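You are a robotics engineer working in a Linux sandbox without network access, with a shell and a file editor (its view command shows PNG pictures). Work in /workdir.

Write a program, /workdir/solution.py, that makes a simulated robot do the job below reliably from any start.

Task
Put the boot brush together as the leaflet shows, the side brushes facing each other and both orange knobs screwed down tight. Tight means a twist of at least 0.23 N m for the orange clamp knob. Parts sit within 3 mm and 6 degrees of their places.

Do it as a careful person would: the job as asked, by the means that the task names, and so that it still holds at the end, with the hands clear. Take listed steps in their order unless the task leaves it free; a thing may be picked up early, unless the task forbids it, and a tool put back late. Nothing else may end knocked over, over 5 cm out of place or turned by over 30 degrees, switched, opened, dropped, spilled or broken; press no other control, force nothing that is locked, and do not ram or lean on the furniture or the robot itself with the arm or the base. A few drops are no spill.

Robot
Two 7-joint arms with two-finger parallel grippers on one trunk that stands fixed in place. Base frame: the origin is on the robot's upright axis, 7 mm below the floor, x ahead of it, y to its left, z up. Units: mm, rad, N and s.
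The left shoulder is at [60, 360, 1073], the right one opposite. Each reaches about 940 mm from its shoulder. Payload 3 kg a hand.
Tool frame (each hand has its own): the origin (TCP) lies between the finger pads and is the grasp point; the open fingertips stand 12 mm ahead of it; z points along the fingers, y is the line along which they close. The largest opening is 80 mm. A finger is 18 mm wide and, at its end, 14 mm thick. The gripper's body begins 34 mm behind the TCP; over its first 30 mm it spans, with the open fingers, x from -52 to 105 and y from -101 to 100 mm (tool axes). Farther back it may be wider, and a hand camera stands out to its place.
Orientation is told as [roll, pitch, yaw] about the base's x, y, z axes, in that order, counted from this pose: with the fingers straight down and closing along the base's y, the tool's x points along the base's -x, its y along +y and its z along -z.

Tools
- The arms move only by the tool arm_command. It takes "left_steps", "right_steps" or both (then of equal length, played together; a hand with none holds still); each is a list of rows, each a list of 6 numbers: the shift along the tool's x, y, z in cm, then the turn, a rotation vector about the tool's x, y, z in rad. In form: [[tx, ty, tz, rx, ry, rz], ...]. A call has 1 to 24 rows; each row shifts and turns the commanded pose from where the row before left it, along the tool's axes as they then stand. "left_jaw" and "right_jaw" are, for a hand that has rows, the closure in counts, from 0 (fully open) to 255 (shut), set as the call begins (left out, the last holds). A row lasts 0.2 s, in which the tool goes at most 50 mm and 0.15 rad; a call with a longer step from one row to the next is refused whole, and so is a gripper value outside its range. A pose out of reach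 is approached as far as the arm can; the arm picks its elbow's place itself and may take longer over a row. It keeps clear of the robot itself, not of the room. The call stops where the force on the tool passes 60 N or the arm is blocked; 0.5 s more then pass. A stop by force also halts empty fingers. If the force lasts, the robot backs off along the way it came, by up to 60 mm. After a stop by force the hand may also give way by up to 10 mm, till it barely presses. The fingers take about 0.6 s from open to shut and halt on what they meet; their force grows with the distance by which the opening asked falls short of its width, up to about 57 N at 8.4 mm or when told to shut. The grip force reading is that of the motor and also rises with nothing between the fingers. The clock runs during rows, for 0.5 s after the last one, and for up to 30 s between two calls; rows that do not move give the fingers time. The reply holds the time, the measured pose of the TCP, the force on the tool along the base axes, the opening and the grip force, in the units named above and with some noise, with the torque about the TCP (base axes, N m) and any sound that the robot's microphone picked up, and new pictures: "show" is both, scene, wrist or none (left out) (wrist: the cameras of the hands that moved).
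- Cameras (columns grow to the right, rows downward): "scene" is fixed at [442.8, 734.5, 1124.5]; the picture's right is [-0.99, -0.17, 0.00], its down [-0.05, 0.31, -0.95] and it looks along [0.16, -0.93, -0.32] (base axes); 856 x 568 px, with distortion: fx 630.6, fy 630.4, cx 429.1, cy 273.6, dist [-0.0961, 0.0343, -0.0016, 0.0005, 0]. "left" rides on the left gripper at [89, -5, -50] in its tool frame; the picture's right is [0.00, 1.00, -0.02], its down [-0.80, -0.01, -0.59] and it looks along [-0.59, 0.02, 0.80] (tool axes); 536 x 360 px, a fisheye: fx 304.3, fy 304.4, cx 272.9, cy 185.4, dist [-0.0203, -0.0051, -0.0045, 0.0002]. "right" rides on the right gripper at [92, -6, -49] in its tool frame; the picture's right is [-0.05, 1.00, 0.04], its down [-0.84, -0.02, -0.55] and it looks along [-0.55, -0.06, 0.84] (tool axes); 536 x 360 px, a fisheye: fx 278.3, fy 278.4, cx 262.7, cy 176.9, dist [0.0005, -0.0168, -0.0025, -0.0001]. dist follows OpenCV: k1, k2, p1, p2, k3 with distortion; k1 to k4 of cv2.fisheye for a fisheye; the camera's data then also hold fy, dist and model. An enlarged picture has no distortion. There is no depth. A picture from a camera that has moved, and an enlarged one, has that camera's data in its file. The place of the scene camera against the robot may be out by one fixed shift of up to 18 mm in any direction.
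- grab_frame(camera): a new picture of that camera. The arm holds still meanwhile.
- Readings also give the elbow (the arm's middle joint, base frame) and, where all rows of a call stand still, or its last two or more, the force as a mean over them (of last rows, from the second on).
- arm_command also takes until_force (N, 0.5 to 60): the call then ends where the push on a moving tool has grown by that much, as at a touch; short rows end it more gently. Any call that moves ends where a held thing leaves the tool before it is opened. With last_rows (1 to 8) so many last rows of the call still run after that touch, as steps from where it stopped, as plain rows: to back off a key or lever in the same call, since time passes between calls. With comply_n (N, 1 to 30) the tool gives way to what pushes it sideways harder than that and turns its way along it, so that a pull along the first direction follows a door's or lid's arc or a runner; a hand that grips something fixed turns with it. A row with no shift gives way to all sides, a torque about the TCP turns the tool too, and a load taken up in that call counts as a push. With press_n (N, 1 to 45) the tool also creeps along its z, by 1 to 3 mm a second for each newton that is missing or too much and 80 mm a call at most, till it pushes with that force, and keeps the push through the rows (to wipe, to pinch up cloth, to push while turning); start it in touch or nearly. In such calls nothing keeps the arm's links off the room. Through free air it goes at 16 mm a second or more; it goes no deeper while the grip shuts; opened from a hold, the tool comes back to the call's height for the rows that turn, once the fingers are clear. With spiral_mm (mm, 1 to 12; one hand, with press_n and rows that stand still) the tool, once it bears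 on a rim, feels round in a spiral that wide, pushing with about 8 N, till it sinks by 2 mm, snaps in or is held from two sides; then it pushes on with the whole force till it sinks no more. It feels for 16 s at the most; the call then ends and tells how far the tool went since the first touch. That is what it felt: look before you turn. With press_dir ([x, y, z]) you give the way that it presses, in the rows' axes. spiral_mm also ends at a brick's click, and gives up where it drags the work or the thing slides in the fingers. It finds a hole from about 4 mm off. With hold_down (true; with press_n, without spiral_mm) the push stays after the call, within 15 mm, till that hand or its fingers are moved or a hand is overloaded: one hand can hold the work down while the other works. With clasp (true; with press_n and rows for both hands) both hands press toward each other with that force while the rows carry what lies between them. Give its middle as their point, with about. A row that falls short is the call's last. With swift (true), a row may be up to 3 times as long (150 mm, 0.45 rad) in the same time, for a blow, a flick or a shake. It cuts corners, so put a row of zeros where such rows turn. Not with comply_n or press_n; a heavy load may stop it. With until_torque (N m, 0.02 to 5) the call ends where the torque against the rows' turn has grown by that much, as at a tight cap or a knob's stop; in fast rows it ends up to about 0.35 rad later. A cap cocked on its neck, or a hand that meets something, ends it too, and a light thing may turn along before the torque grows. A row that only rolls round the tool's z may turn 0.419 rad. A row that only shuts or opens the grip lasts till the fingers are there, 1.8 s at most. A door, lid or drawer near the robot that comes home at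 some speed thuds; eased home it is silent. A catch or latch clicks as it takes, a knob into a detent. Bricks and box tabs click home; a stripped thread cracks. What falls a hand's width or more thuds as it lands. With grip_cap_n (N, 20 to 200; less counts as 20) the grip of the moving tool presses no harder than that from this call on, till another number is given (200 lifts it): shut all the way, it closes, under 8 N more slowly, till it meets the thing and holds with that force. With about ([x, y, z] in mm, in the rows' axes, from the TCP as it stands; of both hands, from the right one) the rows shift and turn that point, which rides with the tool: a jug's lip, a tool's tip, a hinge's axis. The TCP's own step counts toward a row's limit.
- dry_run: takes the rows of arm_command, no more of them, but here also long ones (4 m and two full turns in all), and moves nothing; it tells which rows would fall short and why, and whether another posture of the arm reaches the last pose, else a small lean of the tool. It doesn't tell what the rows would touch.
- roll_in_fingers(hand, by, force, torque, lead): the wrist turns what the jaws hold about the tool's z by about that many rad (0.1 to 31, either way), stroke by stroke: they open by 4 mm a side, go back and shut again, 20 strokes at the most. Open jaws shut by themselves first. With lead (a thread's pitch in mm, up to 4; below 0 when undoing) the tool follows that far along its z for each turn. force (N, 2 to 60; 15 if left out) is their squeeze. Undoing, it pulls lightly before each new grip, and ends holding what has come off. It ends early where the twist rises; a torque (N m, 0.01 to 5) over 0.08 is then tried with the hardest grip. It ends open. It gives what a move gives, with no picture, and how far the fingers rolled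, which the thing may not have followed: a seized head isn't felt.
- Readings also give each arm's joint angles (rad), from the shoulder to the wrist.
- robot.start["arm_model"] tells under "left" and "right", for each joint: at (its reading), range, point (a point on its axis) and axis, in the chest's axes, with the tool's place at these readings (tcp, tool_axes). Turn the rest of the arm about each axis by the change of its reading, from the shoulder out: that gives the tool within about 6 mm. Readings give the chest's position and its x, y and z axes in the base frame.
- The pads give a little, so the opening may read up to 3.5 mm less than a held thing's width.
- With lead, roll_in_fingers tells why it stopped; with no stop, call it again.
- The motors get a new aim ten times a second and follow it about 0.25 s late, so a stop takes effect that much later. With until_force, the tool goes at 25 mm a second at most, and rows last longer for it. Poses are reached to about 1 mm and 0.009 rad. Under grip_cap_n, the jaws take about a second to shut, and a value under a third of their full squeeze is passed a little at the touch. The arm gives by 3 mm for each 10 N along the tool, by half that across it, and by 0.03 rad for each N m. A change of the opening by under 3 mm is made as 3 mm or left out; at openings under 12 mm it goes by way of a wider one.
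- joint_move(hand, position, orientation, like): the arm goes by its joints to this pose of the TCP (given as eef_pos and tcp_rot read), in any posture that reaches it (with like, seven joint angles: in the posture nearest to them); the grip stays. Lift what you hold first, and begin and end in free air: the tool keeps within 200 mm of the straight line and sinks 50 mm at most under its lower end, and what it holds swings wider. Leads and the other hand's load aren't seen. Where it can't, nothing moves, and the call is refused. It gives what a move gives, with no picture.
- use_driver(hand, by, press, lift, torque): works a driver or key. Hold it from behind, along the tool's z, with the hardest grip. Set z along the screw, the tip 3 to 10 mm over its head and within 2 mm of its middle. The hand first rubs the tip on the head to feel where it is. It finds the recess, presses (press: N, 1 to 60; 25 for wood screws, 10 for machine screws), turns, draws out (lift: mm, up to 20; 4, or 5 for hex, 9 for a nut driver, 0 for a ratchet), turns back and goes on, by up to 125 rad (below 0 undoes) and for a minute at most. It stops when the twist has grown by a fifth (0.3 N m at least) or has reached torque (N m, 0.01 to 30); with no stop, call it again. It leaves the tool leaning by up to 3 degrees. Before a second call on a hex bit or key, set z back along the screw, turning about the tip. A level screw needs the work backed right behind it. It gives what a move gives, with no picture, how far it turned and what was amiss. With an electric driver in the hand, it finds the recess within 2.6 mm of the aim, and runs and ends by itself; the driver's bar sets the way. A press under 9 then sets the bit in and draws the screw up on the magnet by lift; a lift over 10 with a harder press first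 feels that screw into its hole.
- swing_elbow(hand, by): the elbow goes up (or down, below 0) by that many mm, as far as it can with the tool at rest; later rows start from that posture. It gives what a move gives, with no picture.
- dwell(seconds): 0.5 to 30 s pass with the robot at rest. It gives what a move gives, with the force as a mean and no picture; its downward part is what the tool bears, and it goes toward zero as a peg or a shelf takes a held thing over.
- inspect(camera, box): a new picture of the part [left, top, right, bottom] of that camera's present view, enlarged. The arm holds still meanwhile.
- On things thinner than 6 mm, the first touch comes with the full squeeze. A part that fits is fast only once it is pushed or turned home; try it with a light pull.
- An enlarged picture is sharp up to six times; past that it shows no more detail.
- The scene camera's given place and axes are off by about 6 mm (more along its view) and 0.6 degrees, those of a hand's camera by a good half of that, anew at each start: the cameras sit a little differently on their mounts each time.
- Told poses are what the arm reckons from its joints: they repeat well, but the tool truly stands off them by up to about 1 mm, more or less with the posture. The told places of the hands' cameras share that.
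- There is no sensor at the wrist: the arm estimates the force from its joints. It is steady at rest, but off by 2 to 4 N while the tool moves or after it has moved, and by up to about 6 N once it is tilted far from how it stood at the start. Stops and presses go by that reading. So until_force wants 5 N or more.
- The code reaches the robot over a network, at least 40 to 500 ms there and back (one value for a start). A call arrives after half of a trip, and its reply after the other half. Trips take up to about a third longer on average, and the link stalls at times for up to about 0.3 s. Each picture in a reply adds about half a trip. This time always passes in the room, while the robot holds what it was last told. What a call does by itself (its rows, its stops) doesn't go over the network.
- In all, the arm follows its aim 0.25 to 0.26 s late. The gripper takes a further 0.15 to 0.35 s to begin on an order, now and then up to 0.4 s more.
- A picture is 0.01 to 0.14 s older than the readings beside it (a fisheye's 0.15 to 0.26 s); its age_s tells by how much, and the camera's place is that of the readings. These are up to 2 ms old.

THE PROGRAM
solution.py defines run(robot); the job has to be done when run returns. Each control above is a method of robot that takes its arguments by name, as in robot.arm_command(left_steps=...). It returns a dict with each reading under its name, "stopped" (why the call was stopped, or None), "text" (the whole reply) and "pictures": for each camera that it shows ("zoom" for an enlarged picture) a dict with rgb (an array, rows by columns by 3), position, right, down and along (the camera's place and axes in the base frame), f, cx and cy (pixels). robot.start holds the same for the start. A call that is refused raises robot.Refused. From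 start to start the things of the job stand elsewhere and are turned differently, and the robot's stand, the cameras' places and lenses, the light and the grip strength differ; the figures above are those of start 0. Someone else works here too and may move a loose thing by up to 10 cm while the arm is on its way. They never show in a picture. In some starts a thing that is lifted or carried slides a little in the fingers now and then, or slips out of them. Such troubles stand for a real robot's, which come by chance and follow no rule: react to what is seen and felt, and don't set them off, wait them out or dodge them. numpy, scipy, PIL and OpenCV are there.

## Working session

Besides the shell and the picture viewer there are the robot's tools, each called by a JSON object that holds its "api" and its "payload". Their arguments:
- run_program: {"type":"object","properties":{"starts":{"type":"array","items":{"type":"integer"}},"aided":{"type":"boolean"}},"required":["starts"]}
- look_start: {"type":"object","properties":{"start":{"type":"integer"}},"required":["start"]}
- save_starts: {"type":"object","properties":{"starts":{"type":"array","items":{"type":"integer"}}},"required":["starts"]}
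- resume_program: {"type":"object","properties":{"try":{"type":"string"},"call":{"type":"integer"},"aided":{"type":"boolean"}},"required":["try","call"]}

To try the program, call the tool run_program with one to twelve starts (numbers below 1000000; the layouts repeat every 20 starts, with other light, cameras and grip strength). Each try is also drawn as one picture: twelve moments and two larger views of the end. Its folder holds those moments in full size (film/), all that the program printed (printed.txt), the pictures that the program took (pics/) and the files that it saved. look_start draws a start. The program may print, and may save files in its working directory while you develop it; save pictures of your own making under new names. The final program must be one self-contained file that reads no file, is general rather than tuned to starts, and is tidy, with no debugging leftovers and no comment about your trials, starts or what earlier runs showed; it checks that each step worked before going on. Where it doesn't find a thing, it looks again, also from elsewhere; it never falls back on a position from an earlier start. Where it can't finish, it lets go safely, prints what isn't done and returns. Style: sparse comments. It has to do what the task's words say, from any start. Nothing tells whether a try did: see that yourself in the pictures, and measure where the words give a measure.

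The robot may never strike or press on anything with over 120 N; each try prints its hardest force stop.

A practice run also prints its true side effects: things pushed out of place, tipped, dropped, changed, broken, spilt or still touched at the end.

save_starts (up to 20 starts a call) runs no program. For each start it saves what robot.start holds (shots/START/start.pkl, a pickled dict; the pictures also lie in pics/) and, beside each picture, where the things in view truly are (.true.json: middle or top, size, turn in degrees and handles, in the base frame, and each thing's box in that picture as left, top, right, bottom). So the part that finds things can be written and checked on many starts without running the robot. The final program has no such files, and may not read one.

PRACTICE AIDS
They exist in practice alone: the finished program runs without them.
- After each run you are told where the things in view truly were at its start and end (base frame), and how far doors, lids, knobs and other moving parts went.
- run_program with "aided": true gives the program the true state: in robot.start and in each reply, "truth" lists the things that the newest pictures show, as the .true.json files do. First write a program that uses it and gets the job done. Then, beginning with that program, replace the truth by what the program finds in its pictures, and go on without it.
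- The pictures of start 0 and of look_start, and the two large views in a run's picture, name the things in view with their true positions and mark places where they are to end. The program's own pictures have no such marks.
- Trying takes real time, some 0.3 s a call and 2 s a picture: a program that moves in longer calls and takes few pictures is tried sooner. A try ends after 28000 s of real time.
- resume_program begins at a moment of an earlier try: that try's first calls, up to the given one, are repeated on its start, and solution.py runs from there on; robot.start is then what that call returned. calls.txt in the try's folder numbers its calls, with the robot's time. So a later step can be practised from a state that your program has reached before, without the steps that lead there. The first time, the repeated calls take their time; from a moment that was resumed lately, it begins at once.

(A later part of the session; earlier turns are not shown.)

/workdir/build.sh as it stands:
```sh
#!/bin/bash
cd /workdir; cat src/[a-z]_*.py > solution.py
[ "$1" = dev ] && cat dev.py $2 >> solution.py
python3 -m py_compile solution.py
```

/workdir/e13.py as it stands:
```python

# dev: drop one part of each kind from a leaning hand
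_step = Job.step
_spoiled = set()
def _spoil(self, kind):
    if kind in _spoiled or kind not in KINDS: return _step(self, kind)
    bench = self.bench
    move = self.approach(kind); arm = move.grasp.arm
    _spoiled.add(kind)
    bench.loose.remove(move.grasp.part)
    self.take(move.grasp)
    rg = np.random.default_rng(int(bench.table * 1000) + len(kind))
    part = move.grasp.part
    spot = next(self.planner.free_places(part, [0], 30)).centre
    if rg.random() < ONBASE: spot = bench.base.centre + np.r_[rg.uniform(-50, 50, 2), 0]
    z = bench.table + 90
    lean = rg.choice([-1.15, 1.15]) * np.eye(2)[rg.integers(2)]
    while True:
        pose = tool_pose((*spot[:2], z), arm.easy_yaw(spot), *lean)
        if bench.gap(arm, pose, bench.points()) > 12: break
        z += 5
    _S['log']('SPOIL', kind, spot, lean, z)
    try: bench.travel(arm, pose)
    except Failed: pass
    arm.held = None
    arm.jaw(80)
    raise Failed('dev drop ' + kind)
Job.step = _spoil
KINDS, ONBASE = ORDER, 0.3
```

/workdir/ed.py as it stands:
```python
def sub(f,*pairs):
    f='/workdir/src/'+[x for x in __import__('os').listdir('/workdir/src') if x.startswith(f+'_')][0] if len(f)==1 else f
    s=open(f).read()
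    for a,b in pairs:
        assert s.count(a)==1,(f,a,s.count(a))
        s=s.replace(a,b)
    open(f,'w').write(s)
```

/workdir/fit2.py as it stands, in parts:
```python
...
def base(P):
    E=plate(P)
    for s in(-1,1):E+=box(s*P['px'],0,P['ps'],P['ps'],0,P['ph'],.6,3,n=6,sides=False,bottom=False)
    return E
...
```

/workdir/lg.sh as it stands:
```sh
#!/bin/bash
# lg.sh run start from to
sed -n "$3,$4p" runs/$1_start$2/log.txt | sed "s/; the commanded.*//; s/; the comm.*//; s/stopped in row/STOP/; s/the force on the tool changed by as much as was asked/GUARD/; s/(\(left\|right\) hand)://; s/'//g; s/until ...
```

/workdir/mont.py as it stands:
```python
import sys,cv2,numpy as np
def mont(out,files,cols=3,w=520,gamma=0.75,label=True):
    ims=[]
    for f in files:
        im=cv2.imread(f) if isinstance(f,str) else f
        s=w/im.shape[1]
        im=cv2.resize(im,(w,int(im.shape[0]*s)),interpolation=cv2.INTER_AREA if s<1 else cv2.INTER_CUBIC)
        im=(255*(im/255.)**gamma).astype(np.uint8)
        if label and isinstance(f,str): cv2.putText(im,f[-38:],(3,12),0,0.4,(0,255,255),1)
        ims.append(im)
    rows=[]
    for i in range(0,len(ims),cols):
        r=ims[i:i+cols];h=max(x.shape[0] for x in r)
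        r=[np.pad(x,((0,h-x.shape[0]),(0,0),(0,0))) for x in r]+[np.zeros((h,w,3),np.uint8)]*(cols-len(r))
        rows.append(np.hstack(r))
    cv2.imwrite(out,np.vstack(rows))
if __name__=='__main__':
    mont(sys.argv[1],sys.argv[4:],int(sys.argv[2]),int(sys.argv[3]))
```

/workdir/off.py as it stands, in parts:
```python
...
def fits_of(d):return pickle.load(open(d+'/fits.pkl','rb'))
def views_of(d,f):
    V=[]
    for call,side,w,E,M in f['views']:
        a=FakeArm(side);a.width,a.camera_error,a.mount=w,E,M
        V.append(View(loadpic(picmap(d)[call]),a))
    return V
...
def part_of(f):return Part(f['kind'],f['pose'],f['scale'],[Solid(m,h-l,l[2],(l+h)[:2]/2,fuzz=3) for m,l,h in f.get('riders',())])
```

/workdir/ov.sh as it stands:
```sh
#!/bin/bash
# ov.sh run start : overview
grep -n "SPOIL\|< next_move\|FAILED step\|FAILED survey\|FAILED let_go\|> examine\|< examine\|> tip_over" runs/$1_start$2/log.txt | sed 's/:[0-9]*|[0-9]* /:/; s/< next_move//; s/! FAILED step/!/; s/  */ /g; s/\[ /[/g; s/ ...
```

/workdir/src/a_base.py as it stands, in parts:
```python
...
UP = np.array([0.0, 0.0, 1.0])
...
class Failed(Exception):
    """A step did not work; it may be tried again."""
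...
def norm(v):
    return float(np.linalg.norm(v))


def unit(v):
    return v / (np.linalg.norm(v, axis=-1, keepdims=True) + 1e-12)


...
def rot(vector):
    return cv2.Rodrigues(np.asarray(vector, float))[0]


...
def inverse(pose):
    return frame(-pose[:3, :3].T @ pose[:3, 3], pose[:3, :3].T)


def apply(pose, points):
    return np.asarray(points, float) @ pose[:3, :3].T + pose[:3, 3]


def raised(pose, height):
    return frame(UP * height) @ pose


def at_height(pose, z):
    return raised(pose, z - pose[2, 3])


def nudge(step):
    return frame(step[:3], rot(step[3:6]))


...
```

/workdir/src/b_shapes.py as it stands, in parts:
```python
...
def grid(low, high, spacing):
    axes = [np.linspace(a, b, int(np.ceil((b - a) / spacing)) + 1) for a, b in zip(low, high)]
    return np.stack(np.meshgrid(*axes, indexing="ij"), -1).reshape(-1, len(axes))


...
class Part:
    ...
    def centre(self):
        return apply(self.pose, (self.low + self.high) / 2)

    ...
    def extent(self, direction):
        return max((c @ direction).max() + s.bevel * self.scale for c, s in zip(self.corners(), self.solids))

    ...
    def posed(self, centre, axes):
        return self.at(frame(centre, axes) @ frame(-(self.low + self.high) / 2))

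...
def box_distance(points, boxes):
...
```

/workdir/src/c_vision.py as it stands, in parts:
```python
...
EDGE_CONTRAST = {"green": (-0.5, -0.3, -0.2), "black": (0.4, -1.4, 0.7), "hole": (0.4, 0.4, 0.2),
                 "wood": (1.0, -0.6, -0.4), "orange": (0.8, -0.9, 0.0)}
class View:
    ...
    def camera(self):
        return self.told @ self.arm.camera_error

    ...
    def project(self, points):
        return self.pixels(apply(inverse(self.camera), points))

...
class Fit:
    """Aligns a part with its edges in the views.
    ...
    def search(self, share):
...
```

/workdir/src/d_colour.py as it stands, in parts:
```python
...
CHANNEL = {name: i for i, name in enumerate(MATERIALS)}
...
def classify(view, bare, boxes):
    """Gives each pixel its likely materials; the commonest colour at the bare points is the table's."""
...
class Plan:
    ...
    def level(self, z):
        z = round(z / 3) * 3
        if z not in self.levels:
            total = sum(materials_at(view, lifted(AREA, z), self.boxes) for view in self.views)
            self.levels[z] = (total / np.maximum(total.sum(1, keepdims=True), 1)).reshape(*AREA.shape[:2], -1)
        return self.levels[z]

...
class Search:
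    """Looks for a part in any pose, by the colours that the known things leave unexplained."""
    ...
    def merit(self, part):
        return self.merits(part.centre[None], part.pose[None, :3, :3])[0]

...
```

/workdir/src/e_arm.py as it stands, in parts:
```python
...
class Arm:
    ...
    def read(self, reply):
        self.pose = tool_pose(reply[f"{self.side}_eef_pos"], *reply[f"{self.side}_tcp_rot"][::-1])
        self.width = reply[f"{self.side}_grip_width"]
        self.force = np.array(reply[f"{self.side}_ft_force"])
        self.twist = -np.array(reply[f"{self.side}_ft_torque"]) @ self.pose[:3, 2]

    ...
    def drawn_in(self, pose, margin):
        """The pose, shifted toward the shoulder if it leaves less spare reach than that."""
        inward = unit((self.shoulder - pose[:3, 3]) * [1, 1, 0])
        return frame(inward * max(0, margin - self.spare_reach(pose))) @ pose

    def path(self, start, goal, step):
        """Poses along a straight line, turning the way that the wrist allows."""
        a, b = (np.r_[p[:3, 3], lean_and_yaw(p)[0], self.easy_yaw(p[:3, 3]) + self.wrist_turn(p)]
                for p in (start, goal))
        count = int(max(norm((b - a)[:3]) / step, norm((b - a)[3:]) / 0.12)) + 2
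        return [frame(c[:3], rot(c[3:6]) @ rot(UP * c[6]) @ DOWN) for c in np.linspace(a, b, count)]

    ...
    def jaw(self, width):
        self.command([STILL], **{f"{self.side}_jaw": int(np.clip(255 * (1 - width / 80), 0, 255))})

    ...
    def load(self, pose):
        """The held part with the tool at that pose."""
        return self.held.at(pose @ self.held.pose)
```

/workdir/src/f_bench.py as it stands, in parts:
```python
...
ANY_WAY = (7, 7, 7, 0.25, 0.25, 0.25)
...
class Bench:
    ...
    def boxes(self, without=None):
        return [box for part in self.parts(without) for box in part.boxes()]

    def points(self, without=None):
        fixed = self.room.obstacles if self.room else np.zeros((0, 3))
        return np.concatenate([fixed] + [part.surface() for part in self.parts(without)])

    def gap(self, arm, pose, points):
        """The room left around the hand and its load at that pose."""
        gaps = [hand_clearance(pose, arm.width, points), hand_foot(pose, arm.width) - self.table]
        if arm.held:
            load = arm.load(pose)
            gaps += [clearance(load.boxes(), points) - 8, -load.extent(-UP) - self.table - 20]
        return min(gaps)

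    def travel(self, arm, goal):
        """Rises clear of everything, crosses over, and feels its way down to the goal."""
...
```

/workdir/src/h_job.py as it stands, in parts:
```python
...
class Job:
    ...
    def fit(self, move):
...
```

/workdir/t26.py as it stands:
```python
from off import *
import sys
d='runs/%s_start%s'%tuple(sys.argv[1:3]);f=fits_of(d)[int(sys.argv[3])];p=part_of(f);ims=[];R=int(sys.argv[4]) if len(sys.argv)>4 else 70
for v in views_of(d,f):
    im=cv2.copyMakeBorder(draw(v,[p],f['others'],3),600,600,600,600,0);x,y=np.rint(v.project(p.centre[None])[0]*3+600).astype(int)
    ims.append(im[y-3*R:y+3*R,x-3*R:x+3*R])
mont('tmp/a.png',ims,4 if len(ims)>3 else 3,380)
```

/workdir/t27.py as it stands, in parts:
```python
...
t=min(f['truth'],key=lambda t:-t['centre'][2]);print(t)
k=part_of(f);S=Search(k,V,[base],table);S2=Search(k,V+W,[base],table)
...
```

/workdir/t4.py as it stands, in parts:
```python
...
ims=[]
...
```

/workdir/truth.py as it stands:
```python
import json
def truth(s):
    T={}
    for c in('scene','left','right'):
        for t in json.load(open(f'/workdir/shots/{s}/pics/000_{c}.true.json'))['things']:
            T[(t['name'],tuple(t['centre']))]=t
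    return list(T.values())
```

```bash
cd /workdir; cat > t29.py <<'EOF'
exec(open('t27.py').read().split('for a in(0')[0])
p=Fit(k.posed(t['centre'],rot(UP*np.radians(10))@rot([0,np.pi/2,0])),V,ANY_WAY,f['others']).part
pal=np.array([[120,160,120],[0,90,0],[0,0,0],[200,200,0],[230,190,130],[90,60,90],[255,90,0],[255,255,255],[0,0,255]]);ims=[]
for v,(gain,depth) in zip(V,S.maps):
    P=S.points@p.pose[:3,:3].T+p.centre;N=S.normals@p.pose[:3,:3].T;s=v.camera[:3,3]-P;u=v.project(P);r,c=np.rint(u[:,::-1]).astype(int).T
    w=np.maximum((N*unit(s)).sum(1),0)*(np.linalg.norm(s,axis=1)<depth[r,c]+3);g=gain[r,c,S.channels];print(w.sum().round(2),(w@g).round(2))
    im=cv2.resize((v.materials@pal)[:,:,::-1].astype(np.uint8),None,fx=5,fy=5,interpolation=0)
    for a,b in zip(u,w):
        if b>0:cv2.circle(im,tuple(np.int32(a*5+2)),3,(255,255,255),-1)
    x,y=np.int32(u.mean(0)*5);ims.append(im[y-180:y+180,x-180:x+180])
mont('tmp/a.png',ims,3,360)
EOF
python3 t29.py
```

```text
{'name': 'orange clamp knob', 'centre': [714.0, 5.0, 786.0], 'size': [33.0, 33.0, 16.0], 'yaw': -80.0, 'tilt': 90, 'foot_top_z': [763.0, 809.0]}
0.66 0.23
0.08 0.03
0.0 0.0
```

View /workdir/tmp/a.png

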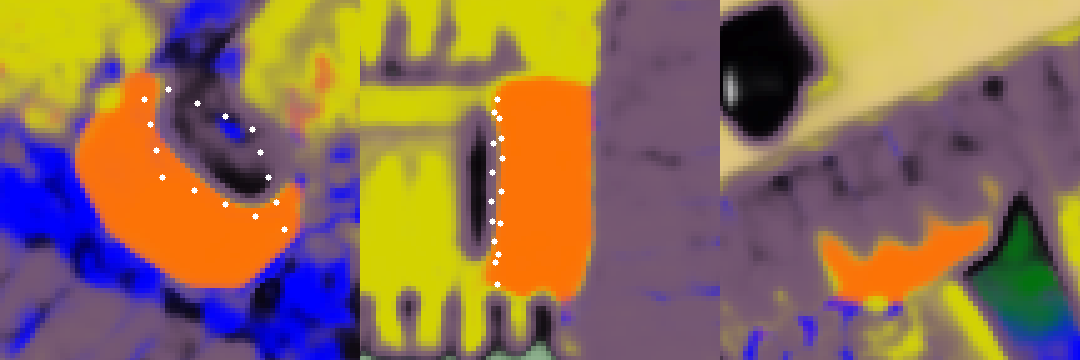

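```bash
cd /workdir && python3 - <<'EOF'
from ed import sub
sub('d',('''        for solid, (pose, low, high) in zip(part.solids, part.boxes()):
            if solid.material == "collar":
                continue
            size''','''        for index, solid in enumerate(part.solids):
            others = part.boxes()
            pose, low, high = others.pop(index)
            size'''),
('box_distance(points + normal, part.boxes()) > 0','box_distance(points + normal, others) > 0'))
EOF
python3 t27.py | head -11; python3 t22.py runs/033_start118 | tail -2 & python3 t22.py runs/033_start109; wait
```

```text
{'name': 'orange clamp knob', 'centre': [714.0, 5.0, 786.0], 'size': [33.0, 33.0, 16.0], 'yaw': -80.0, 'tilt': 90, 'foot_top_z': [763.0, 809.0]}
0 1.0 57 [-0.7368426  -0.4983957   0.29357756] 0.22774343236513425 0.2830214839137857 0.5561797752808989
0.2 0.9387755102040817 49 [-0.6789979  -0.00805581  0.72324349] 0.25212235718750653 0.2975941731998629 0.6892655367231638
0.4 0.98 50 [-0.80032224 -0.29666239  0.37538376] 0.2517608320925887 0.28181691629775935 0.5586854460093896
0.6 1.0 56 [-0.78178594 -0.29613044  0.31729842] 0.25680399206956833 0.2861901114868572 0.6086956521739131
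0.29 [ 1. -0. -2.] [0.9 0.2 0.2] 1.0 [-1. -1.  0.]
0.29 [0. 0. 1.] [1.  0.2 0.2] 1.0 [-1. -0.  0.]
0.30 [ 1. -0. -1.] [0.9 0.3 0.2] 1.0 [-1. -1.  0.]
0.35 [ 1.  1. -1.] [0.9 0.2 0.3] 1.0 [-1. -1.  0.]
0.35 [ 2.  0. -1.] [0.9 0.2 0.4] 1.0 [-1. -0.  0.]
0.34 [ 1. -0. -0.] [0.9 0.2 0.3] 1.0 [-1. -1.  0.]
109 68 tread 0.46+0.99*1 0.46+1.00*1 0.45+0.99*1 0.25+0.59 0.39+0.99*1
109 102 riser 0.38+0.97*2 0.33+0.97*2 -0.28+0.30 -0.09+0.47 -0.45+0.19
109 145 side  0.61+1.00*1 0.61+1.00*1 0.55+1.00*1 0.19+0.49 -0.36+0.26
109 168 side  0.47+0.99*1 0.47+0.99*1 0.16+0.42 0.09+0.23 -0.28+0.17
109 181 side  0.47+0.93*1 0.47+0.93*1 0.14+0.46 0.20+0.66*3 -0.27+0.22
118 183 side  0.47+0.94*2 0.47+0.94*2 0.15+0.47 0.46+0.94*2 0.07+0.35
118 213 knob 0.05+0.89*2 -0.01+0.20 -0.13+1.00*3 -0.00+0.00 -0.04+0.45
109 202 knob 0.28+0.90*2 -0.07+0.31 -0.00+0.67 0.01+0.43 -0.12+0.00*3
```

```bash
cd /workdir; cat > t30.py <<'EOF'
from off import *
d='runs/033_start118';FF=fits_of(d)
for i,f in enumerate(FF[:213]):
    if f['who']=='track_base' and f['support']>.6:base=part_of(f)
table=base.pose[2,3];f=FF[213];V=views_of(d,f);k=part_of(f)
for v in V:classify(v,grid((400,-300,table),(760,300,table),15),f['others'])
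for mode in('black','bristle','both'):
    if mode=='both':
        for v in V:v.materials[...,CHANNEL['bristle']]+=v.materials[...,CHANNEL['black']]
    else:CHANNEL['collar']=CHANNEL[mode]
    S=Search(k,V,[base],table)
    for a in(np.pi,0):
        ft=Fit(k.posed((570,-105,739),rot([a,0,0])),V,ANY_WAY,f['others']);print(mode,a>0,'%.2f %.2f'%(ft.support,S.merit(ft.part)),ft.visible)
EOF
python3 t30.py
```

```text
black True 0.86 0.02 340
black False 0.84 -0.10 372
bristle True 0.86 0.09 340
bristle False 0.84 -0.10 372
both True 0.86 0.20 340
both False 0.84 -0.10 372
```

```bash
cd /workdir && python3 - <<'EOF'
from ed import sub
sub('d',('''def materials_at(view''','''def likelihood(view, material):
    names = ("black", "bristle") if material == "collar" else (material,)
    return sum(view.materials[..., CHANNEL[name]] for name in names)


def materials_at(view'''),
('self.points, self.normals, self.channels =','self.points, self.normals, self.solids ='),
('each with its normal scaled by its area, and its material.','each with its normal scaled by its area, and the number of its solid.'),
('/ len(points), CHANNEL[solid.material]','/ len(points), index'),
('''    @staticmethod
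    def unexplained(view, known):
        """For each pixel, how much better each material would explain it, and how far off the known things are."""
''','''    def unexplained(self, view, known):
        """For each pixel, how much better each solid would explain it, and how far off the known things are."""
'''),
('expected = view.materials[..., CHANNEL["table"]]','expected = likelihood(view, "table")'),
('view.materials[..., CHANNEL[material]], expected)','likelihood(view, material), expected)'),
('''        return view.materials - np.maximum(expected, 0.25)[..., None], depth
''','''        return np.dstack([likelihood(view, s.material) - np.maximum(expected, 0.25) for s in self.part.solids]), depth
'''),
('gain[rows, columns, self.channels]','gain[rows, columns, self.solids]'),
('gain[..., np.unique(self.channels)].max(2)','gain.max(2)'))
sub('f',('fit.support + search.merit(fit.part))','fit.support + 2 * search.merit(fit.part))'),('search.merit(fit.part) < 0.1:','search.merit(fit.part) < 0.08:'))
EOF
python3 t22.py runs/033_start118 | tail -1 & python3 t22.py runs/036_start118 | head -5; wait; grep -n "^KINDS" e13.py
```

```text
118 68 tread 0.29+0.54*8 0.29+0.54*8 0.20+0.89 0.13+0.53 -
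118 104 riser 0.54+0.89*1 0.37+0.58*1 -0.30+0.88*1 -0.06+0.17 -0.43+0.22
118 150 side  0.37+0.99*1 0.38+0.99*1 0.14+0.51 0.20+0.87*3 -0.30+0.17
118 180 knob 0.48+0.59*3 -0.37+0.16 0.05+0.00 -0.36+0.18 -0.22+0.15
118 200 knob 0.48+0.82*1 -0.13+0.58*12 0.04+0.45 -0.21+0.52 0.06+0.41
118 213 knob 0.24+0.88*2 0.05+0.12 0.05+0.56 -0.27+0.20 -0.31+0.22
29:KINDS, ONBASE = ORDER, 0.3Traceback (most recent call last):
  File "/workdir/t22.py", line 22, in <module>
    print(n,i,f['kind'][:5],*o,flush=True)
    ~~~~~^^^^^^^^^^^^^^^^^^^^^^^^^^^^^^^^^
BrokenPipeError: [Errno 32] Broken pipe
Exception ignored on flushing sys.stdout:
BrokenPipeError: [Errno 32] Broken pipe
```

```bash
cd /workdir && cat > e14.py <<'EOF'

# dev: let each part go once somewhere near the end of its carry
_line = Job.line_up
_count = {}
def _spoil(self, arm, seat, target):
    bench = self.bench
    n = _count[seat.kind] = _count.get(seat.kind, 0) + 1
    if n not in (1, 3): return _line(self, arm, seat, target)
    rg = np.random.default_rng(int(bench.table * 1000) + 10 * len(seat.kind) + n)
    goal = at_height(target.pose, bench.table + 115) @ inverse(arm.held.pose)
    way = arm.path(at_height(arm.aim, goal[2, 3]), goal, 5)
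    pose = way[max(0, len(way) - 1 - rg.integers(1, 22))]
    pose = pose @ nudge(np.r_[0, 0, 0, rg.uniform(-0.25, 0.25, 2), 0])
    pose = arm.drawn_in(pose, 5)
    while bench.gap(arm, pose, bench.points()) < 5: pose = raised(pose, 4)
    _S['log']('SPOIL', seat.kind, np.round(apply(inverse(bench.base.pose), pose[:3, 3])))
    try: bench.travel(arm, pose)
    except Failed: pass
    arm.held = None
    arm.jaw(80)
    self.grasp = None
    raise Failed('dd')
Job.line_up = _spoil
MOST_SETBACKS = 16
EOF
./build.sh dev e14.py
```

```text
(no output)
```

{"api": "run_program", "payload": {"starts": [203,204,207,213], "aided": true}}

```text
start 203: the program ran to its end; ended at 574 s after 369 calls; force stops 0; side effects: none; picture: runs/038_start203/film.png
truly, at the start (base frame, mm): boot brush base middle [612.0, -75.0, 793.0], turned -92.0 degrees; flat tread brush middle [410.0, -55.0, 764.0], turned 35.0 degrees; black riser middle [563.0, 85.0, 766.0], turned 112.0 degrees; dark side brush middle [695.0, 152.0, 761.0], turned 172.0 degrees; flat tread brush middle [469.0, -305.0, 764.0], turned -8.0 degrees; black riser middle [565.0, -262.0, 766.0], turned 6.0 degrees; dark side brush middle [633.0, -353.0, 761.0], turned 75.0 degrees; orange clamp knob middle [419.0, 147.0, 753.0], turned -14.0 degrees; orange clamp knob middle [410.0, -223.0, 753.0], turned -7.0 degrees; silver stud middle [482.0, 336.0, 767.0], turned -67.0 degrees; red heel stud middle [465.0, 377.0, 770.0], turned -67.0 degrees; long stud block middle [456.0, 398.0, 754.0], turned -67.0 degrees; boot brush leaflet middle [857.0, -66.0, 876.0], turned -89.0 degrees; silver stud middle [447.0, 418.0, 767.0], turned -67.0 degrees
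truly, at the end (base frame, mm): boot brush base middle [612.0, -75.0, 793.0], turned -92.0 degrees; flat tread brush middle [643.0, -75.0, 776.0], turned 88.0 degrees; black riser middle [563.0, 85.0, 766.0], turned 112.0 degrees; dark side brush middle [695.0, 152.0, 761.0], turned 172.0 degrees; flat tread brush middle [580.0, -74.0, 776.0], turned -92.0 degrees; black riser middle [565.0, -262.0, 766.0], turned 6.0 degrees; dark side brush middle [633.0, -353.0, 761.0], turned 75.0 degrees; orange clamp knob middle [419.0, 147.0, 753.0], turned -14.0 degrees; orange clamp knob middle [410.0, -223.0, 753.0], turned -7.0 degrees; red heel stud middle [465.0, 377.0, 770.0], turned -67.0 degrees; silver stud middle [447.0, 418.0, 767.0], turned -67.0 degrees; silver stud middle [482.0, 336.0, 767.0], turned -67.0 degrees; silver stud middle [430.0, 460.0, 767.0], turned -67.0 degrees; long stud block middle [456.0, 398.0, 754.0], turned -67.0 degrees; short stud block middle [524.0, 623.0, 767.0], turned -96.0 degrees
18 dd; no way to take the tread brush; read brush, riser, riser, side brush, side brush, knob, knob

start 204: the program ran to its end; ended at 1280 s after 554 calls; force stops 0; side effects: none; picture: runs/038_start204/film.png
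truly, at the start (base frame, mm): boot brush base middle [711.0, -88.0, 781.0], turned 87.0 degrees; flat tread brush middle [701.0, 166.0, 753.0], turned -33.0 degrees; black riser middle [528.0, 183.0, 754.0], turned -125.0 degrees; dark side brush middle [507.0, 87.0, 749.0], turned -174.0 degrees; flat tread brush middle [746.0, -281.0, 753.0], turned -138.0 degrees; black riser middle [611.0, -311.0, 754.0], turned 122.0 degrees; dark side brush middle [552.0, -201.0, 749.0], turned 118.0 degrees; orange clamp knob middle [561.0, 253.0, 742.0], turned 48.0 degrees; orange clamp knob middle [470.0, -236.0, 742.0], turned -144.0 degrees; silver stud middle [632.0, 367.0, 756.0], turned -59.0 degrees; red heel stud middle [609.0, 406.0, 759.0], turned -59.0 degrees; long stud block middle [598.0, 425.0, 743.0], turned -59.0 degrees; silver stud middle [586.0, 445.0, 756.0], turned -59.0 degrees; silver stud middle [563.0, 483.0, 756.0], turned -59.0 degrees
truly, at the end (base frame, mm): boot brush base middle [711.0, -88.0, 781.0], turned 87.0 degrees; flat tread brush middle [679.0, -87.0, 764.0], turned -93.0 degrees; black riser middle [715.0, 1.0, 766.0], turned 87.0 degrees; dark side brush middle [507.0, 87.0, 749.0], turned -174.0 degrees; flat tread brush middle [742.0, -89.0, 764.0], turned -93.0 degrees; black riser middle [729.0, -45.0, 797.0], turned -15.0 degrees; dark side brush middle [552.0, -201.0, 749.0], turned 118.0 degrees; orange clamp knob middle [561.0, 253.0, 742.0], turned 48.0 degrees; orange clamp knob middle [470.0, -236.0, 742.0], turned -144.0 degrees; silver stud middle [586.0, 445.0, 756.0], turned -59.0 degrees; silver stud middle [563.0, 483.0, 756.0], turned -59.0 degrees; red heel stud middle [609.0, 406.0, 759.0], turned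 -59.0 degrees; long stud block middle [598.0, 425.0, 743.0], turned -59.0 degrees; silver stud middle [632.0, 367.0, 756.0], turned -59.0 degrees; short stud block middle [514.0, 623.0, 743.0], turned -90.0 degrees
18 dd; no riser in sight; Not fitted: riser, side brush, side brush, knob, knob

start 207: the program ran to its end; ended at 1380 s after 666 calls; force stops 0; side effects: none; picture: runs/038_start207/film.png
truly, at the start (base frame, mm): boot brush base middle [676.0, -72.0, 789.0], turned 81.0 degrees; flat tread brush middle [496.0, 64.0, 762.0], turned -94.0 degrees; black riser middle [419.0, 0.0, 763.0], turned 25.0 degrees; dark side brush middle [520.0, -230.0, 758.0], turned -176.0 degrees; flat tread brush middle [657.0, 178.0, 762.0], turned 88.0 degrees; black riser middle [462.0, -104.0, 763.0], turned -64.0 degrees; dark side brush middle [428.0, -271.0, 758.0], turned 153.0 degrees; orange clamp knob middle [544.0, 193.0, 751.0], turned -165.0 degrees; orange clamp knob middle [646.0, -224.0, 751.0], turned 167.0 degrees; silver stud middle [509.0, 243.0, 765.0], turned -51.0 degrees; red heel stud middle [480.0, 278.0, 768.0], turned -51.0 degrees; silver stud middle [452.0, 313.0, 765.0], turned -51.0 degrees; long stud block middle [466.0, 295.0, 752.0], turned -51.0 degrees; silver stud middle [424.0, 348.0, 765.0], turned -51.0 degrees
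truly, at the end (base frame, mm): boot brush base middle [676.0, -72.0, 789.0], turned 81.0 degrees; flat tread brush middle [645.0, -68.0, 773.0], turned 81.0 degrees; black riser middle [689.0, 15.0, 774.0], turned 81.0 degrees; dark side brush middle [520.0, -230.0, 758.0], turned -176.0 degrees; flat tread brush middle [706.0, -77.0, 773.0], turned 81.0 degrees; black riser middle [660.0, -101.0, 806.0], turned 171.0 degrees; dark side brush middle [428.0, -271.0, 758.0], turned 153.0 degrees; orange clamp knob middle [544.0, 193.0, 751.0], turned -165.0 degrees; orange clamp knob middle [646.0, -224.0, 751.0], turned 167.0 degrees; silver stud middle [424.0, 348.0, 765.0], turned -51.0 degrees; silver stud middle [452.0, 313.0, 765.0], turned -51.0 degrees; red heel stud middle [480.0, 278.0, 768.0], turned -51.0 degrees; long stud block middle [466.0, 295.0, 752.0], turned -51.0 degrees; silver stud middle [509.0, 243.0, 765.0], turned -51.0 degrees; short stud block middle [445.0, 595.0, 765.0], turned -107.0 degrees
truly, parts that move: light switch rocker turns from -7 (shut) to 7 (open) degrees: 7 at the start, 7 to 7 on the way, 7 at the end
18 dd; the tread brush slipped out of the fingers; no riser in sight; Not fitted: riser, side brush, side brush, knob, knob

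start 213: the program ran to its end; ended at 756 s after 393 calls; force stops 0; side effects: none; picture: runs/038_start213/film.png
truly, at the start (base frame, mm): boot brush base middle [691.0, 9.0, 796.0], turned -124.0 degrees; flat tread brush middle [762.0, 230.0, 767.0], turned 179.0 degrees; black riser middle [561.0, 299.0, 768.0], turned -65.0 degrees; dark side brush middle [513.0, 127.0, 763.0], turned 76.0 degrees; flat tread brush middle [512.0, -70.0, 767.0], turned -44.0 degrees; black riser middle [539.0, -218.0, 768.0], turned -62.0 degrees; dark side brush middle [725.0, -226.0, 763.0], turned 7.0 degrees; orange clamp knob middle [632.0, 242.0, 756.0], turned -98.0 degrees; orange clamp knob middle [448.0, -180.0, 756.0], turned 150.0 degrees; silver stud middle [523.0, 422.0, 770.0], turned -148.0 degrees; red heel stud middle [561.0, 446.0, 772.0], turned -148.0 degrees; long stud block middle [580.0, 458.0, 756.0], turned -148.0 degrees; silver stud middle [599.0, 470.0, 770.0], turned -148.0 degrees; silver stud middle [637.0, 494.0, 770.0], turned -148.0 degrees
truly, at the end (base frame, mm): boot brush base middle [690.0, 10.0, 796.0], turned -124.0 degrees; flat tread brush middle [687.0, 8.0, 785.0], turned 130.0 degrees; black riser middle [561.0, 299.0, 768.0], turned -65.0 degrees; dark side brush middle [513.0, 127.0, 763.0], turned 76.0 degrees; flat tread brush middle [512.0, -70.0, 767.0], turned -44.0 degrees; black riser middle [539.0, -218.0, 768.0], turned -62.0 degrees; dark side brush middle [725.0, -226.0, 763.0], turned 7.0 degrees; orange clamp knob middle [632.0, 242.0, 756.0], turned -98.0 degrees; orange clamp knob middle [448.0, -180.0, 756.0], turned 150.0 degrees; silver stud middle [523.0, 422.0, 770.0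], turned -148.0 degrees; red heel stud middle [561.0, 446.0, 772.0], turned -148.0 degrees; silver stud middle [599.0, 470.0, 770.0], turned -148.0 degrees; long stud block middle [580.0, 458.0, 756.0], turned -148.0 degrees; silver stud middle [637.0, 494.0, 770.0], turned -148.0 degrees
truly, parts that move: light switch rocker turns from -7 (shut) to 7 (open) degrees: 7 at the start, 7 to 7 on the way, 7 at the end
18 dd; no way to take the tread brush; read brush, riser, riser, side brush, side brush, knob, knob
```

```bash
cd /workdir; for s in 203 213; do ./ov.sh 038 $s | grep -v "> seat" | awk '/no way/{c++} c<2'; echo; done; for s in 204 207; do ./ov.sh 038 $s | grep -v "> seat" | awk '/in sight/{c++} c<2' | tail -9; echo; done
```

```text
107:SPOIL tread brush [-9 36 136]
113:! dd
146:> examine tread brush[574.3 -85.2 760.7] y84.2 t5.3
152:< examine True
215:SPOIL tread brush [2 -7 135]
222:! dd
257:! no way to take the tread brush

107:SPOIL tread brush [105 48 136]
113:! dd
142:> examine tread brush[711.4 117.3 761.2] y18.0 t8.5
149:< examine True
230:SPOIL tread brush [15 36 128]
235:! dd
263:> examine tread brush[687.2 7.8 763.9] y-49.9 t1.5
270:< examine True
277:! no way to take the tread brush

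267: right cost 25.0 at [787 -246 756] lean [-0.02 -0.15 0 ] -> RELAY [592 -48 734.1] y81.4 t0.0
273: right cost 20.1 at [789 -231 756] lean [-0.02 -0.15 0 ] -> RELAY [592 -48 734.1] y82.0 t0.0
352:SPOIL riser [66 6 150]
358:! dd
388:> examine riser[709.7 -51.8 798.2] y-135.8 t92.1
396:< examine False
446:! no riser in sight
476:> examine riser[709.1 -50.6 800.4] y-136.2 t95.4
484:< examine False

642:> examine riser[623.6 146.5 743.5] y-71.8 t0.0
651:< examine True
671:SPOIL riser [2 28 149]
677:! dd
710:> examine riser[673.3 -87.5 802.3] y170.1 t80.1
718:< examine False
723:! no riser in sight
752:> examine riser[673.4 -87.4 802.1] y-5.0 t79.6
760:< examine False
```

```bash
cd /workdir && ./lg.sh 038 204 376 396 150 | grep fit | sed 's/ d \[[^]]*\]//'; ./lg.sh 038 207 700 718 150 | grep fit| sed 's/ d \[[^]]*\]//'; n=$(sed -n 394p runs/038_start204/log.txt | grep -o "fit#[0-9]*" | cut -c5-); python3 t26.py 038 204 $n 85; cp tmp/a.png tmp/b.png; n=$(sed -n 716p runs/038_start207/log.txt | grep -o "fit#[0-9]*" | cut -c5-); python3 t26.py 038 207 $n 85; python3 -c "
import cv2,numpy as np
a=np.vstack([cv2.resize(cv2.imread('tmp/%s.png'%k),(1140,380)) for k in 'ba']);cv2.imwrite('tmp/a.png',(255*(a/255)**.7).astype('uint8'))"
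```

```text
217|452 fit#119 track_base base sup 0.98 n 552 [710.3 -87.7 734.1] y87.2 t0.0 ERR [-0.7 0.3 1.1] 0.2
217|452 fit#120 hunt riser sup 0.72 n 414 [709.7 -51.8 798.2] y-135.8 t92.1 ERR [-0.3 0.1 0.4] 60.2 tilt 90
217|452 fit#121 hunt riser sup 0.65 n 394 [736.1 -63. 795.5] y65.9 t83.3 ERR [-0.9 0.5 0.9] 81.9 tilt 90
217|452 fit#122 hunt riser sup 0.29 n 341 [544.8 165.2 764.7] y-83.7 t77.5 ERR [-3. -17.3 15. ] 41.3
217|452 fit#123 hunt riser sup 0.34 n 327 [526.7 153. 751. ] y-93.0 t49.2 ERR [-1.4 -14.6 10.2] 32.0
217|452 fit#124 hunt riser sup 0.31 n 400 [719.6 -33.1 794.8] y110.8 t50.9 ERR [2.1 1.3 10.6] -53.2 tilt 90
217|452 fit#125 hunt riser sup 0.34 n 407 [736.4 -36.6 807.2] y123.4 t81.2 ERR [-7.5 -5. 13.3] -40.6 tilt 90
217|452 fit#126 hunt riser sup 0.24 n 174 [704.3 -69.5 745.7] y171.5 t46.2 ERR [-19.3 -10.9 -37.3] 7.5 tilt 90
217|452 fit#127 hunt riser sup 0.22 n 308 [710.9 -53.7 757.6] y-173.8 t43.9 ERR [-20.8 -22.5 -24.8] 22.2 tilt 90
217|452 fit#128 hunt riser sup 0.38 n 393 [725.4 -34.9 782.8] y-75.0 t21.7 ERR [-1.2 3. 4.6] -59.0 tilt 90
217|452 fit#129 hunt riser sup 0.53 n 410 [746.7 -37.2 800.4] y-77.0 t87.3 ERR [-1.9 2.9 4.4] -61.0 tilt 90
223|479 fit#130 examine riser sup 0.69 n 190 [748.2 -37.7 796.7] y-66.3 t90.0 ERR [0.2 0.3 -0.4] -50.3 tilt 90
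223|479 fit#131 examine riser sup 0.53 n 193 [722.5 -25.1 795.4] y-23.6 t86.9 ERR [0 0.7 -0.5] -7.6 tilt 90
223|479 fit#132 examine riser sup 0.52 n 193 [735.4 -63.5 797.6] y-24.2 t93.2 ERR [0 0.7 -0.5] -8.2 tilt 90
223|479 fit#133 examine riser sup 0.69 n 190 [710.2 -51.6 796.6] y-61.2 t89.9 ERR [0.2 0.4 -0.4] -45.2 tilt 90
400|785 fit#208 hunt riser sup 0.64 n 577 [673.3 -87.5 802.3] y170.1 t80.1 ERR [-0.4 -0.7 -0.3] -0.9 tilt 100
400|785 fit#209 hunt riser sup 0.48 n 543 [673.9 -115.6 800.9] y175.3 t77.3 ERR [0.2 -0.7 -0.7] 4.3 tilt 100
400|785 fit#210 hunt riser sup 0.35 n 516 [666.3 -118.9 795.3] y15.1 t68.5 ERR [-2.2 -1.3 -3.4] 24.1 tilt 100
400|785 fit#211 hunt riser sup 0.40 n 533 [671. -95.2 788. ] y35.6 t51.9 ERR [-1. -4.4 -5.6] 44.6 tilt 100
400|785 fit#212 hunt riser sup 0.34 n 456 [648.8 -115. 796.4] y-59.5 t71.5 ERR [3.7 -2.3 -3.3] -50.5 tilt 100
400|785 fit#213 hunt riser sup 0.32 n 555 [675.9 -103.4 789. ] y-70.1 t55.2 ERR [-0.1 -6. -5.5] -61.1 tilt 100
400|785 fit#214 hunt riser sup 0.27 n 579 [670.6 -97.7 795.7] y18.2 t39.6 ERR [-1.9 0.8 5.1] 27.2 tilt 100
400|785 fit#215 hunt riser sup 0.32 n 571 [667.9 -119.2 802.1] y8.6 t78.0 ERR [0.2 -0.2 0.2] 17.6 tilt 100
400|785 fit#216 hunt riser sup 0.27 n 424 [693.9 8.6 787.2] y-17.4 t26.1 ERR [-2.5 -11.3 31.2] 81.6
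400|785 fit#217 hunt riser sup 0.26 n 424 [681.8 -23.7 807.4] y-13.3 t79.9 ERR [-3.7 -19.3 37. ] 85.7
406|809 fit#218 examine riser sup 0.48 n 219 [672.8 -85.3 802.1] y174.0 t80.9 ERR [-0.5 1.1 -0.7] 3.0 tilt 100
406|809 fit#219 examine riser sup 0.39 n 199 [677.2 -113.1 804.1] y151.3 t75.3 ERR [3.5 1.6 3.2] -19.7 tilt 100
406|809 fit#220 examine riser sup 0.48 n 219 [672.8 -85.3 802.1] y-5.9 t80.9 ERR [-0.5 1.1 -0.7] 3.1 tilt 100
406|809 fit#221 examine riser sup 0.39 n 199 [677.3 -113. 804.2] y-30.3 t75.3 ERR [3.6 1.7 3.3] -21.3 tilt 100
```

View /workdir/tmp/a.png

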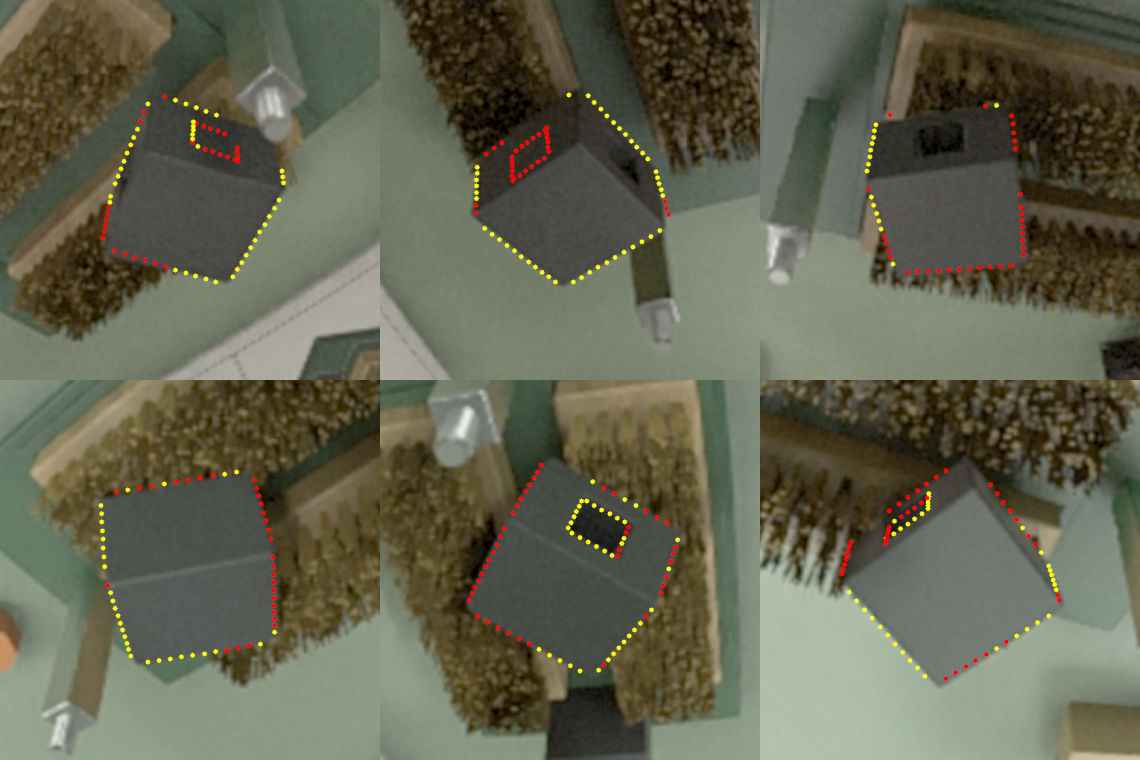

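```bash
cd /workdir && cat > t31.py <<'EOF'
from off import *
import collections
C=[(0.4,-1.4,0.7),(0.25,-1.35,0.9),(0.1,-1.3,1.05),(0.3,-1.4,1.0),(0,-1.2,1.0)]
R=collections.defaultdict(list)
for d in sorted(glob.glob('runs/03[45]_start*'))+['runs/038_start204','runs/038_start207']:
    F=pickle.load(open(d+'/fits.pkl','rb'))
    for i,f in enumerate(F):
        if f['kind']!='riser':continue
        if '038' in d:
            if (d[-3:],i) not in(('204',130),('207',218)):continue
        elif f['who'] not in('approach','check_hold','sits','discover') or f['support']<(.7 if f['who']=='discover' else .3) or F[i-1]['who']==f['who']!='discover':continue
        V=views_of(d,f);o=[]
        for c in C:
            EDGE_CONTRAST['black']=c;o.append(Fit(part_of(f),V,np.multiply(f['spread'],.3),f['others'],f['axes']).support)
        R[f['who']].append(o)
for k,v in R.items():print(k,len(v),np.mean(v,0).round(2),np.min(v,0).round(2))
EOF
python3 t31.py
```

```text
discover 24 [0.97 0.97 0.97 0.97 0.97] [0.92 0.92 0.93 0.93 0.93]
approach 24 [0.93 0.93 0.93 0.93 0.93] [0.73 0.7  0.71 0.71 0.7 ]
check_hold 27 [0.73 0.74 0.74 0.73 0.75] [0.6  0.63 0.64 0.61 0.64]
sits 25 [0.76 0.78 0.78 0.8  0.75] [0.35 0.33 0.32 0.34 0.29]
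examine 2 [0.58 0.67 0.71 0.71 0.69] [0.47 0.6  0.67 0.65 0.65]
```

```bash
cd /workdir && python3 - <<'EOF'
from ed import sub
sub('c',('"black": (0.4, -1.4, 0.7)','"black": (0.2, -1.35, 1.05)'))
sub('f',('''        if fit.support < 0.73 or search.merit(fit.part) < 0.08:
''','''        if fit.support < 0.5 or search.merit(fit.part) < max(0.08, 0.9 - fit.support):
'''))
sub('h',('''            if fit.support < 0.6 and fit.visible:
''','''            if fit.visible and fit.support < (0.6 if part.foot < bench.table + 4 else 0.3):
'''))
sub('b',('''    def boxes(self, margin=0.0):''','''    @property
    def foot(self):
        return -self.extent(-UP)

    def boxes(self, margin=0.0):'''),('[*self.centre[:2], -self.extent(-UP)]','[*self.centre[:2], self.foot]'))
sub('f',('-load.extent(-UP)','load.foot'),('-level.extent(-UP)','level.foot'))
EOF
cat t20.py; cat t6.py | head -30
```

```text
from off import *
import pickle,sys
from multiprocessing import Pool
class R:
    Refused=Exception
    def __init__(s,n):s.start=pickle.load(open(f'shots/{n}/start.pkl','rb'))
    def grab_frame(s,camera):return s.start
def case(a):
    n,kind,face,seed=a;rg=np.random.default_rng(seed)
    t=time.time();j=Job(R(n));b=j.bench;P=true_parts(n);b.base=[p for p in P if p.kind=='base'][0];b.loose=[p for p in P if p.kind!='base'];b.table=b.base.pose[2,3]
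    b.room=Room.__new__(Room);b.room.obstacles=np.zeros((0,3));b.room.top=(AREA[...,0]>400)&(abs(AREA[...,1])<300)&(AREA[...,0]<800)
    for k in ORDER[:ORDER.index(kind)]:
        for s in b.open_seats(k):b.mark(s,True)
        b.loose=[p for p in b.loose if p.kind!=k]
    b.mark(b.open_seats(kind)[0],True);p=b.lying(kind)[seed%2];b.loose=[q for q in b.loose if q.kind!=kind]
    while 1:
        q=p.levelled(np.array(face,float)+1e-9*np.array([1,2,3])).turned(UP*rg.uniform(0,6.3)).resting(*(p.centre[:2]+rg.uniform(-25,25,2)),b.table)
        if clearance(q.boxes(),b.points())>1:break
    b.loose.append(q);o=[]
    for i in range(6):
        if not b.open_seats(kind):break
        try:m=j.plan(kind);g,seat,tg=m.grasp,m.seat,m.target
        except Failed as e:o.append('FAIL %s %s'%(e,np.round(q.centre)));break
        b.loose.remove(g.part)
        o.append('%s%s%.0f/%.2f'%(g.part.kind[0],g.arm.side[0].upper(),g.cost,lean_of(g.pose)))
        if seat:b.mark(seat,True)
        elif m.face is None:b.loose.append(tg);o[-1]+='*'
        else:
            o[-1]+='T(lean %.2f short %.2f drop %.0f)'%(lean_of(g.holding(tg)),np.arccos(min(1,tg.pose[2,:3]@m.face)),-tg.extent(-UP)-b.table)
            b.loose.append(tg.levelled(m.face).resting(*tg.centre[:2],b.table).lookalikes()[0])
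    return '%d %s %s %s %.0fs'%(n,kind[:5],face,' '.join(o),time.time()-t)
C=[(n,k,f,n) for k,fs in (('tread brush',[(1,0,0),(0,1,0),(0,0,-1)]),('riser',[(1,0,0),(0,1,0)]),('side brush',[(1,0,0),(-1,0,0),(0,1,0)]),('knob',[(0.92388,0.382683,0),(0,0,-1)])) for f in fs for n in map(int,sys.argv[1:])]
with Pool(4) as p:
    for r in p.imap(case,C):print(r)
from off import *
import pickle
class R:
    Refused=Exception
    def __init__(s,n):s.start=pickle.load(open(f'shots/{n}/start.pkl','rb'))
    def grab_frame(s,camera):return s.start
import sys
for n in map(int,sys.argv[1:]) if sys.argv[1:] else range(20):
    t=time.time();j=Job(R(n));b=j.bench;P=true_parts(n);b.base=[p for p in P if p.kind=='base'][0];b.loose=[p for p in P if p.kind!='base'];b.table=b.base.pose[2,3]
    d=glob.glob(f'runs/00[89]_start{n}')
    if d:
        _,arms,V=load_run(sorted(d)[-1]);V=V[:6]
        for v in V:classify(v,grid((400,-300,b.table),(760,300,b.table),15),())
        b.room=Room(V,b.table,P)
    else:
        b.room=Room.__new__(Room);b.room.obstacles=np.zeros((0,3));b.room.top=(AREA[...,0]>400)&(abs(AREA[...,1])<300)
    o=[]
    for i in range(20):
        if not j.undone():break
        k=j.undone()[0]
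        try:
            if k!=ORDER[0] and j.planner.post_reach(b.base)<4:
                m=j.planner.base_move().target;o.append('BASE%s'%(m.pose-b.base.pose)[:2,3]);b.base=m;continue
            m=j.plan(k);g,seat,tg=m.grasp,m.seat,m.target
        except (Failed,IndexError) as e:o.append('FAIL %s'%e);break
        b.loose.remove(g.part);l=norm(lean_and_yaw(g.pose)[0])
        o.append('%s%s%.0f%s%s'%(g.part.kind[0],g.arm.side[0].upper(),g.cost,'/%.2f'%l if l>.01 else '','' if seat else '*'))
        if seat:b.mark(seat,True)
        else:b.loose.append(tg)
    print(n,*o,'%.0fs'%(time.time()-t))
```

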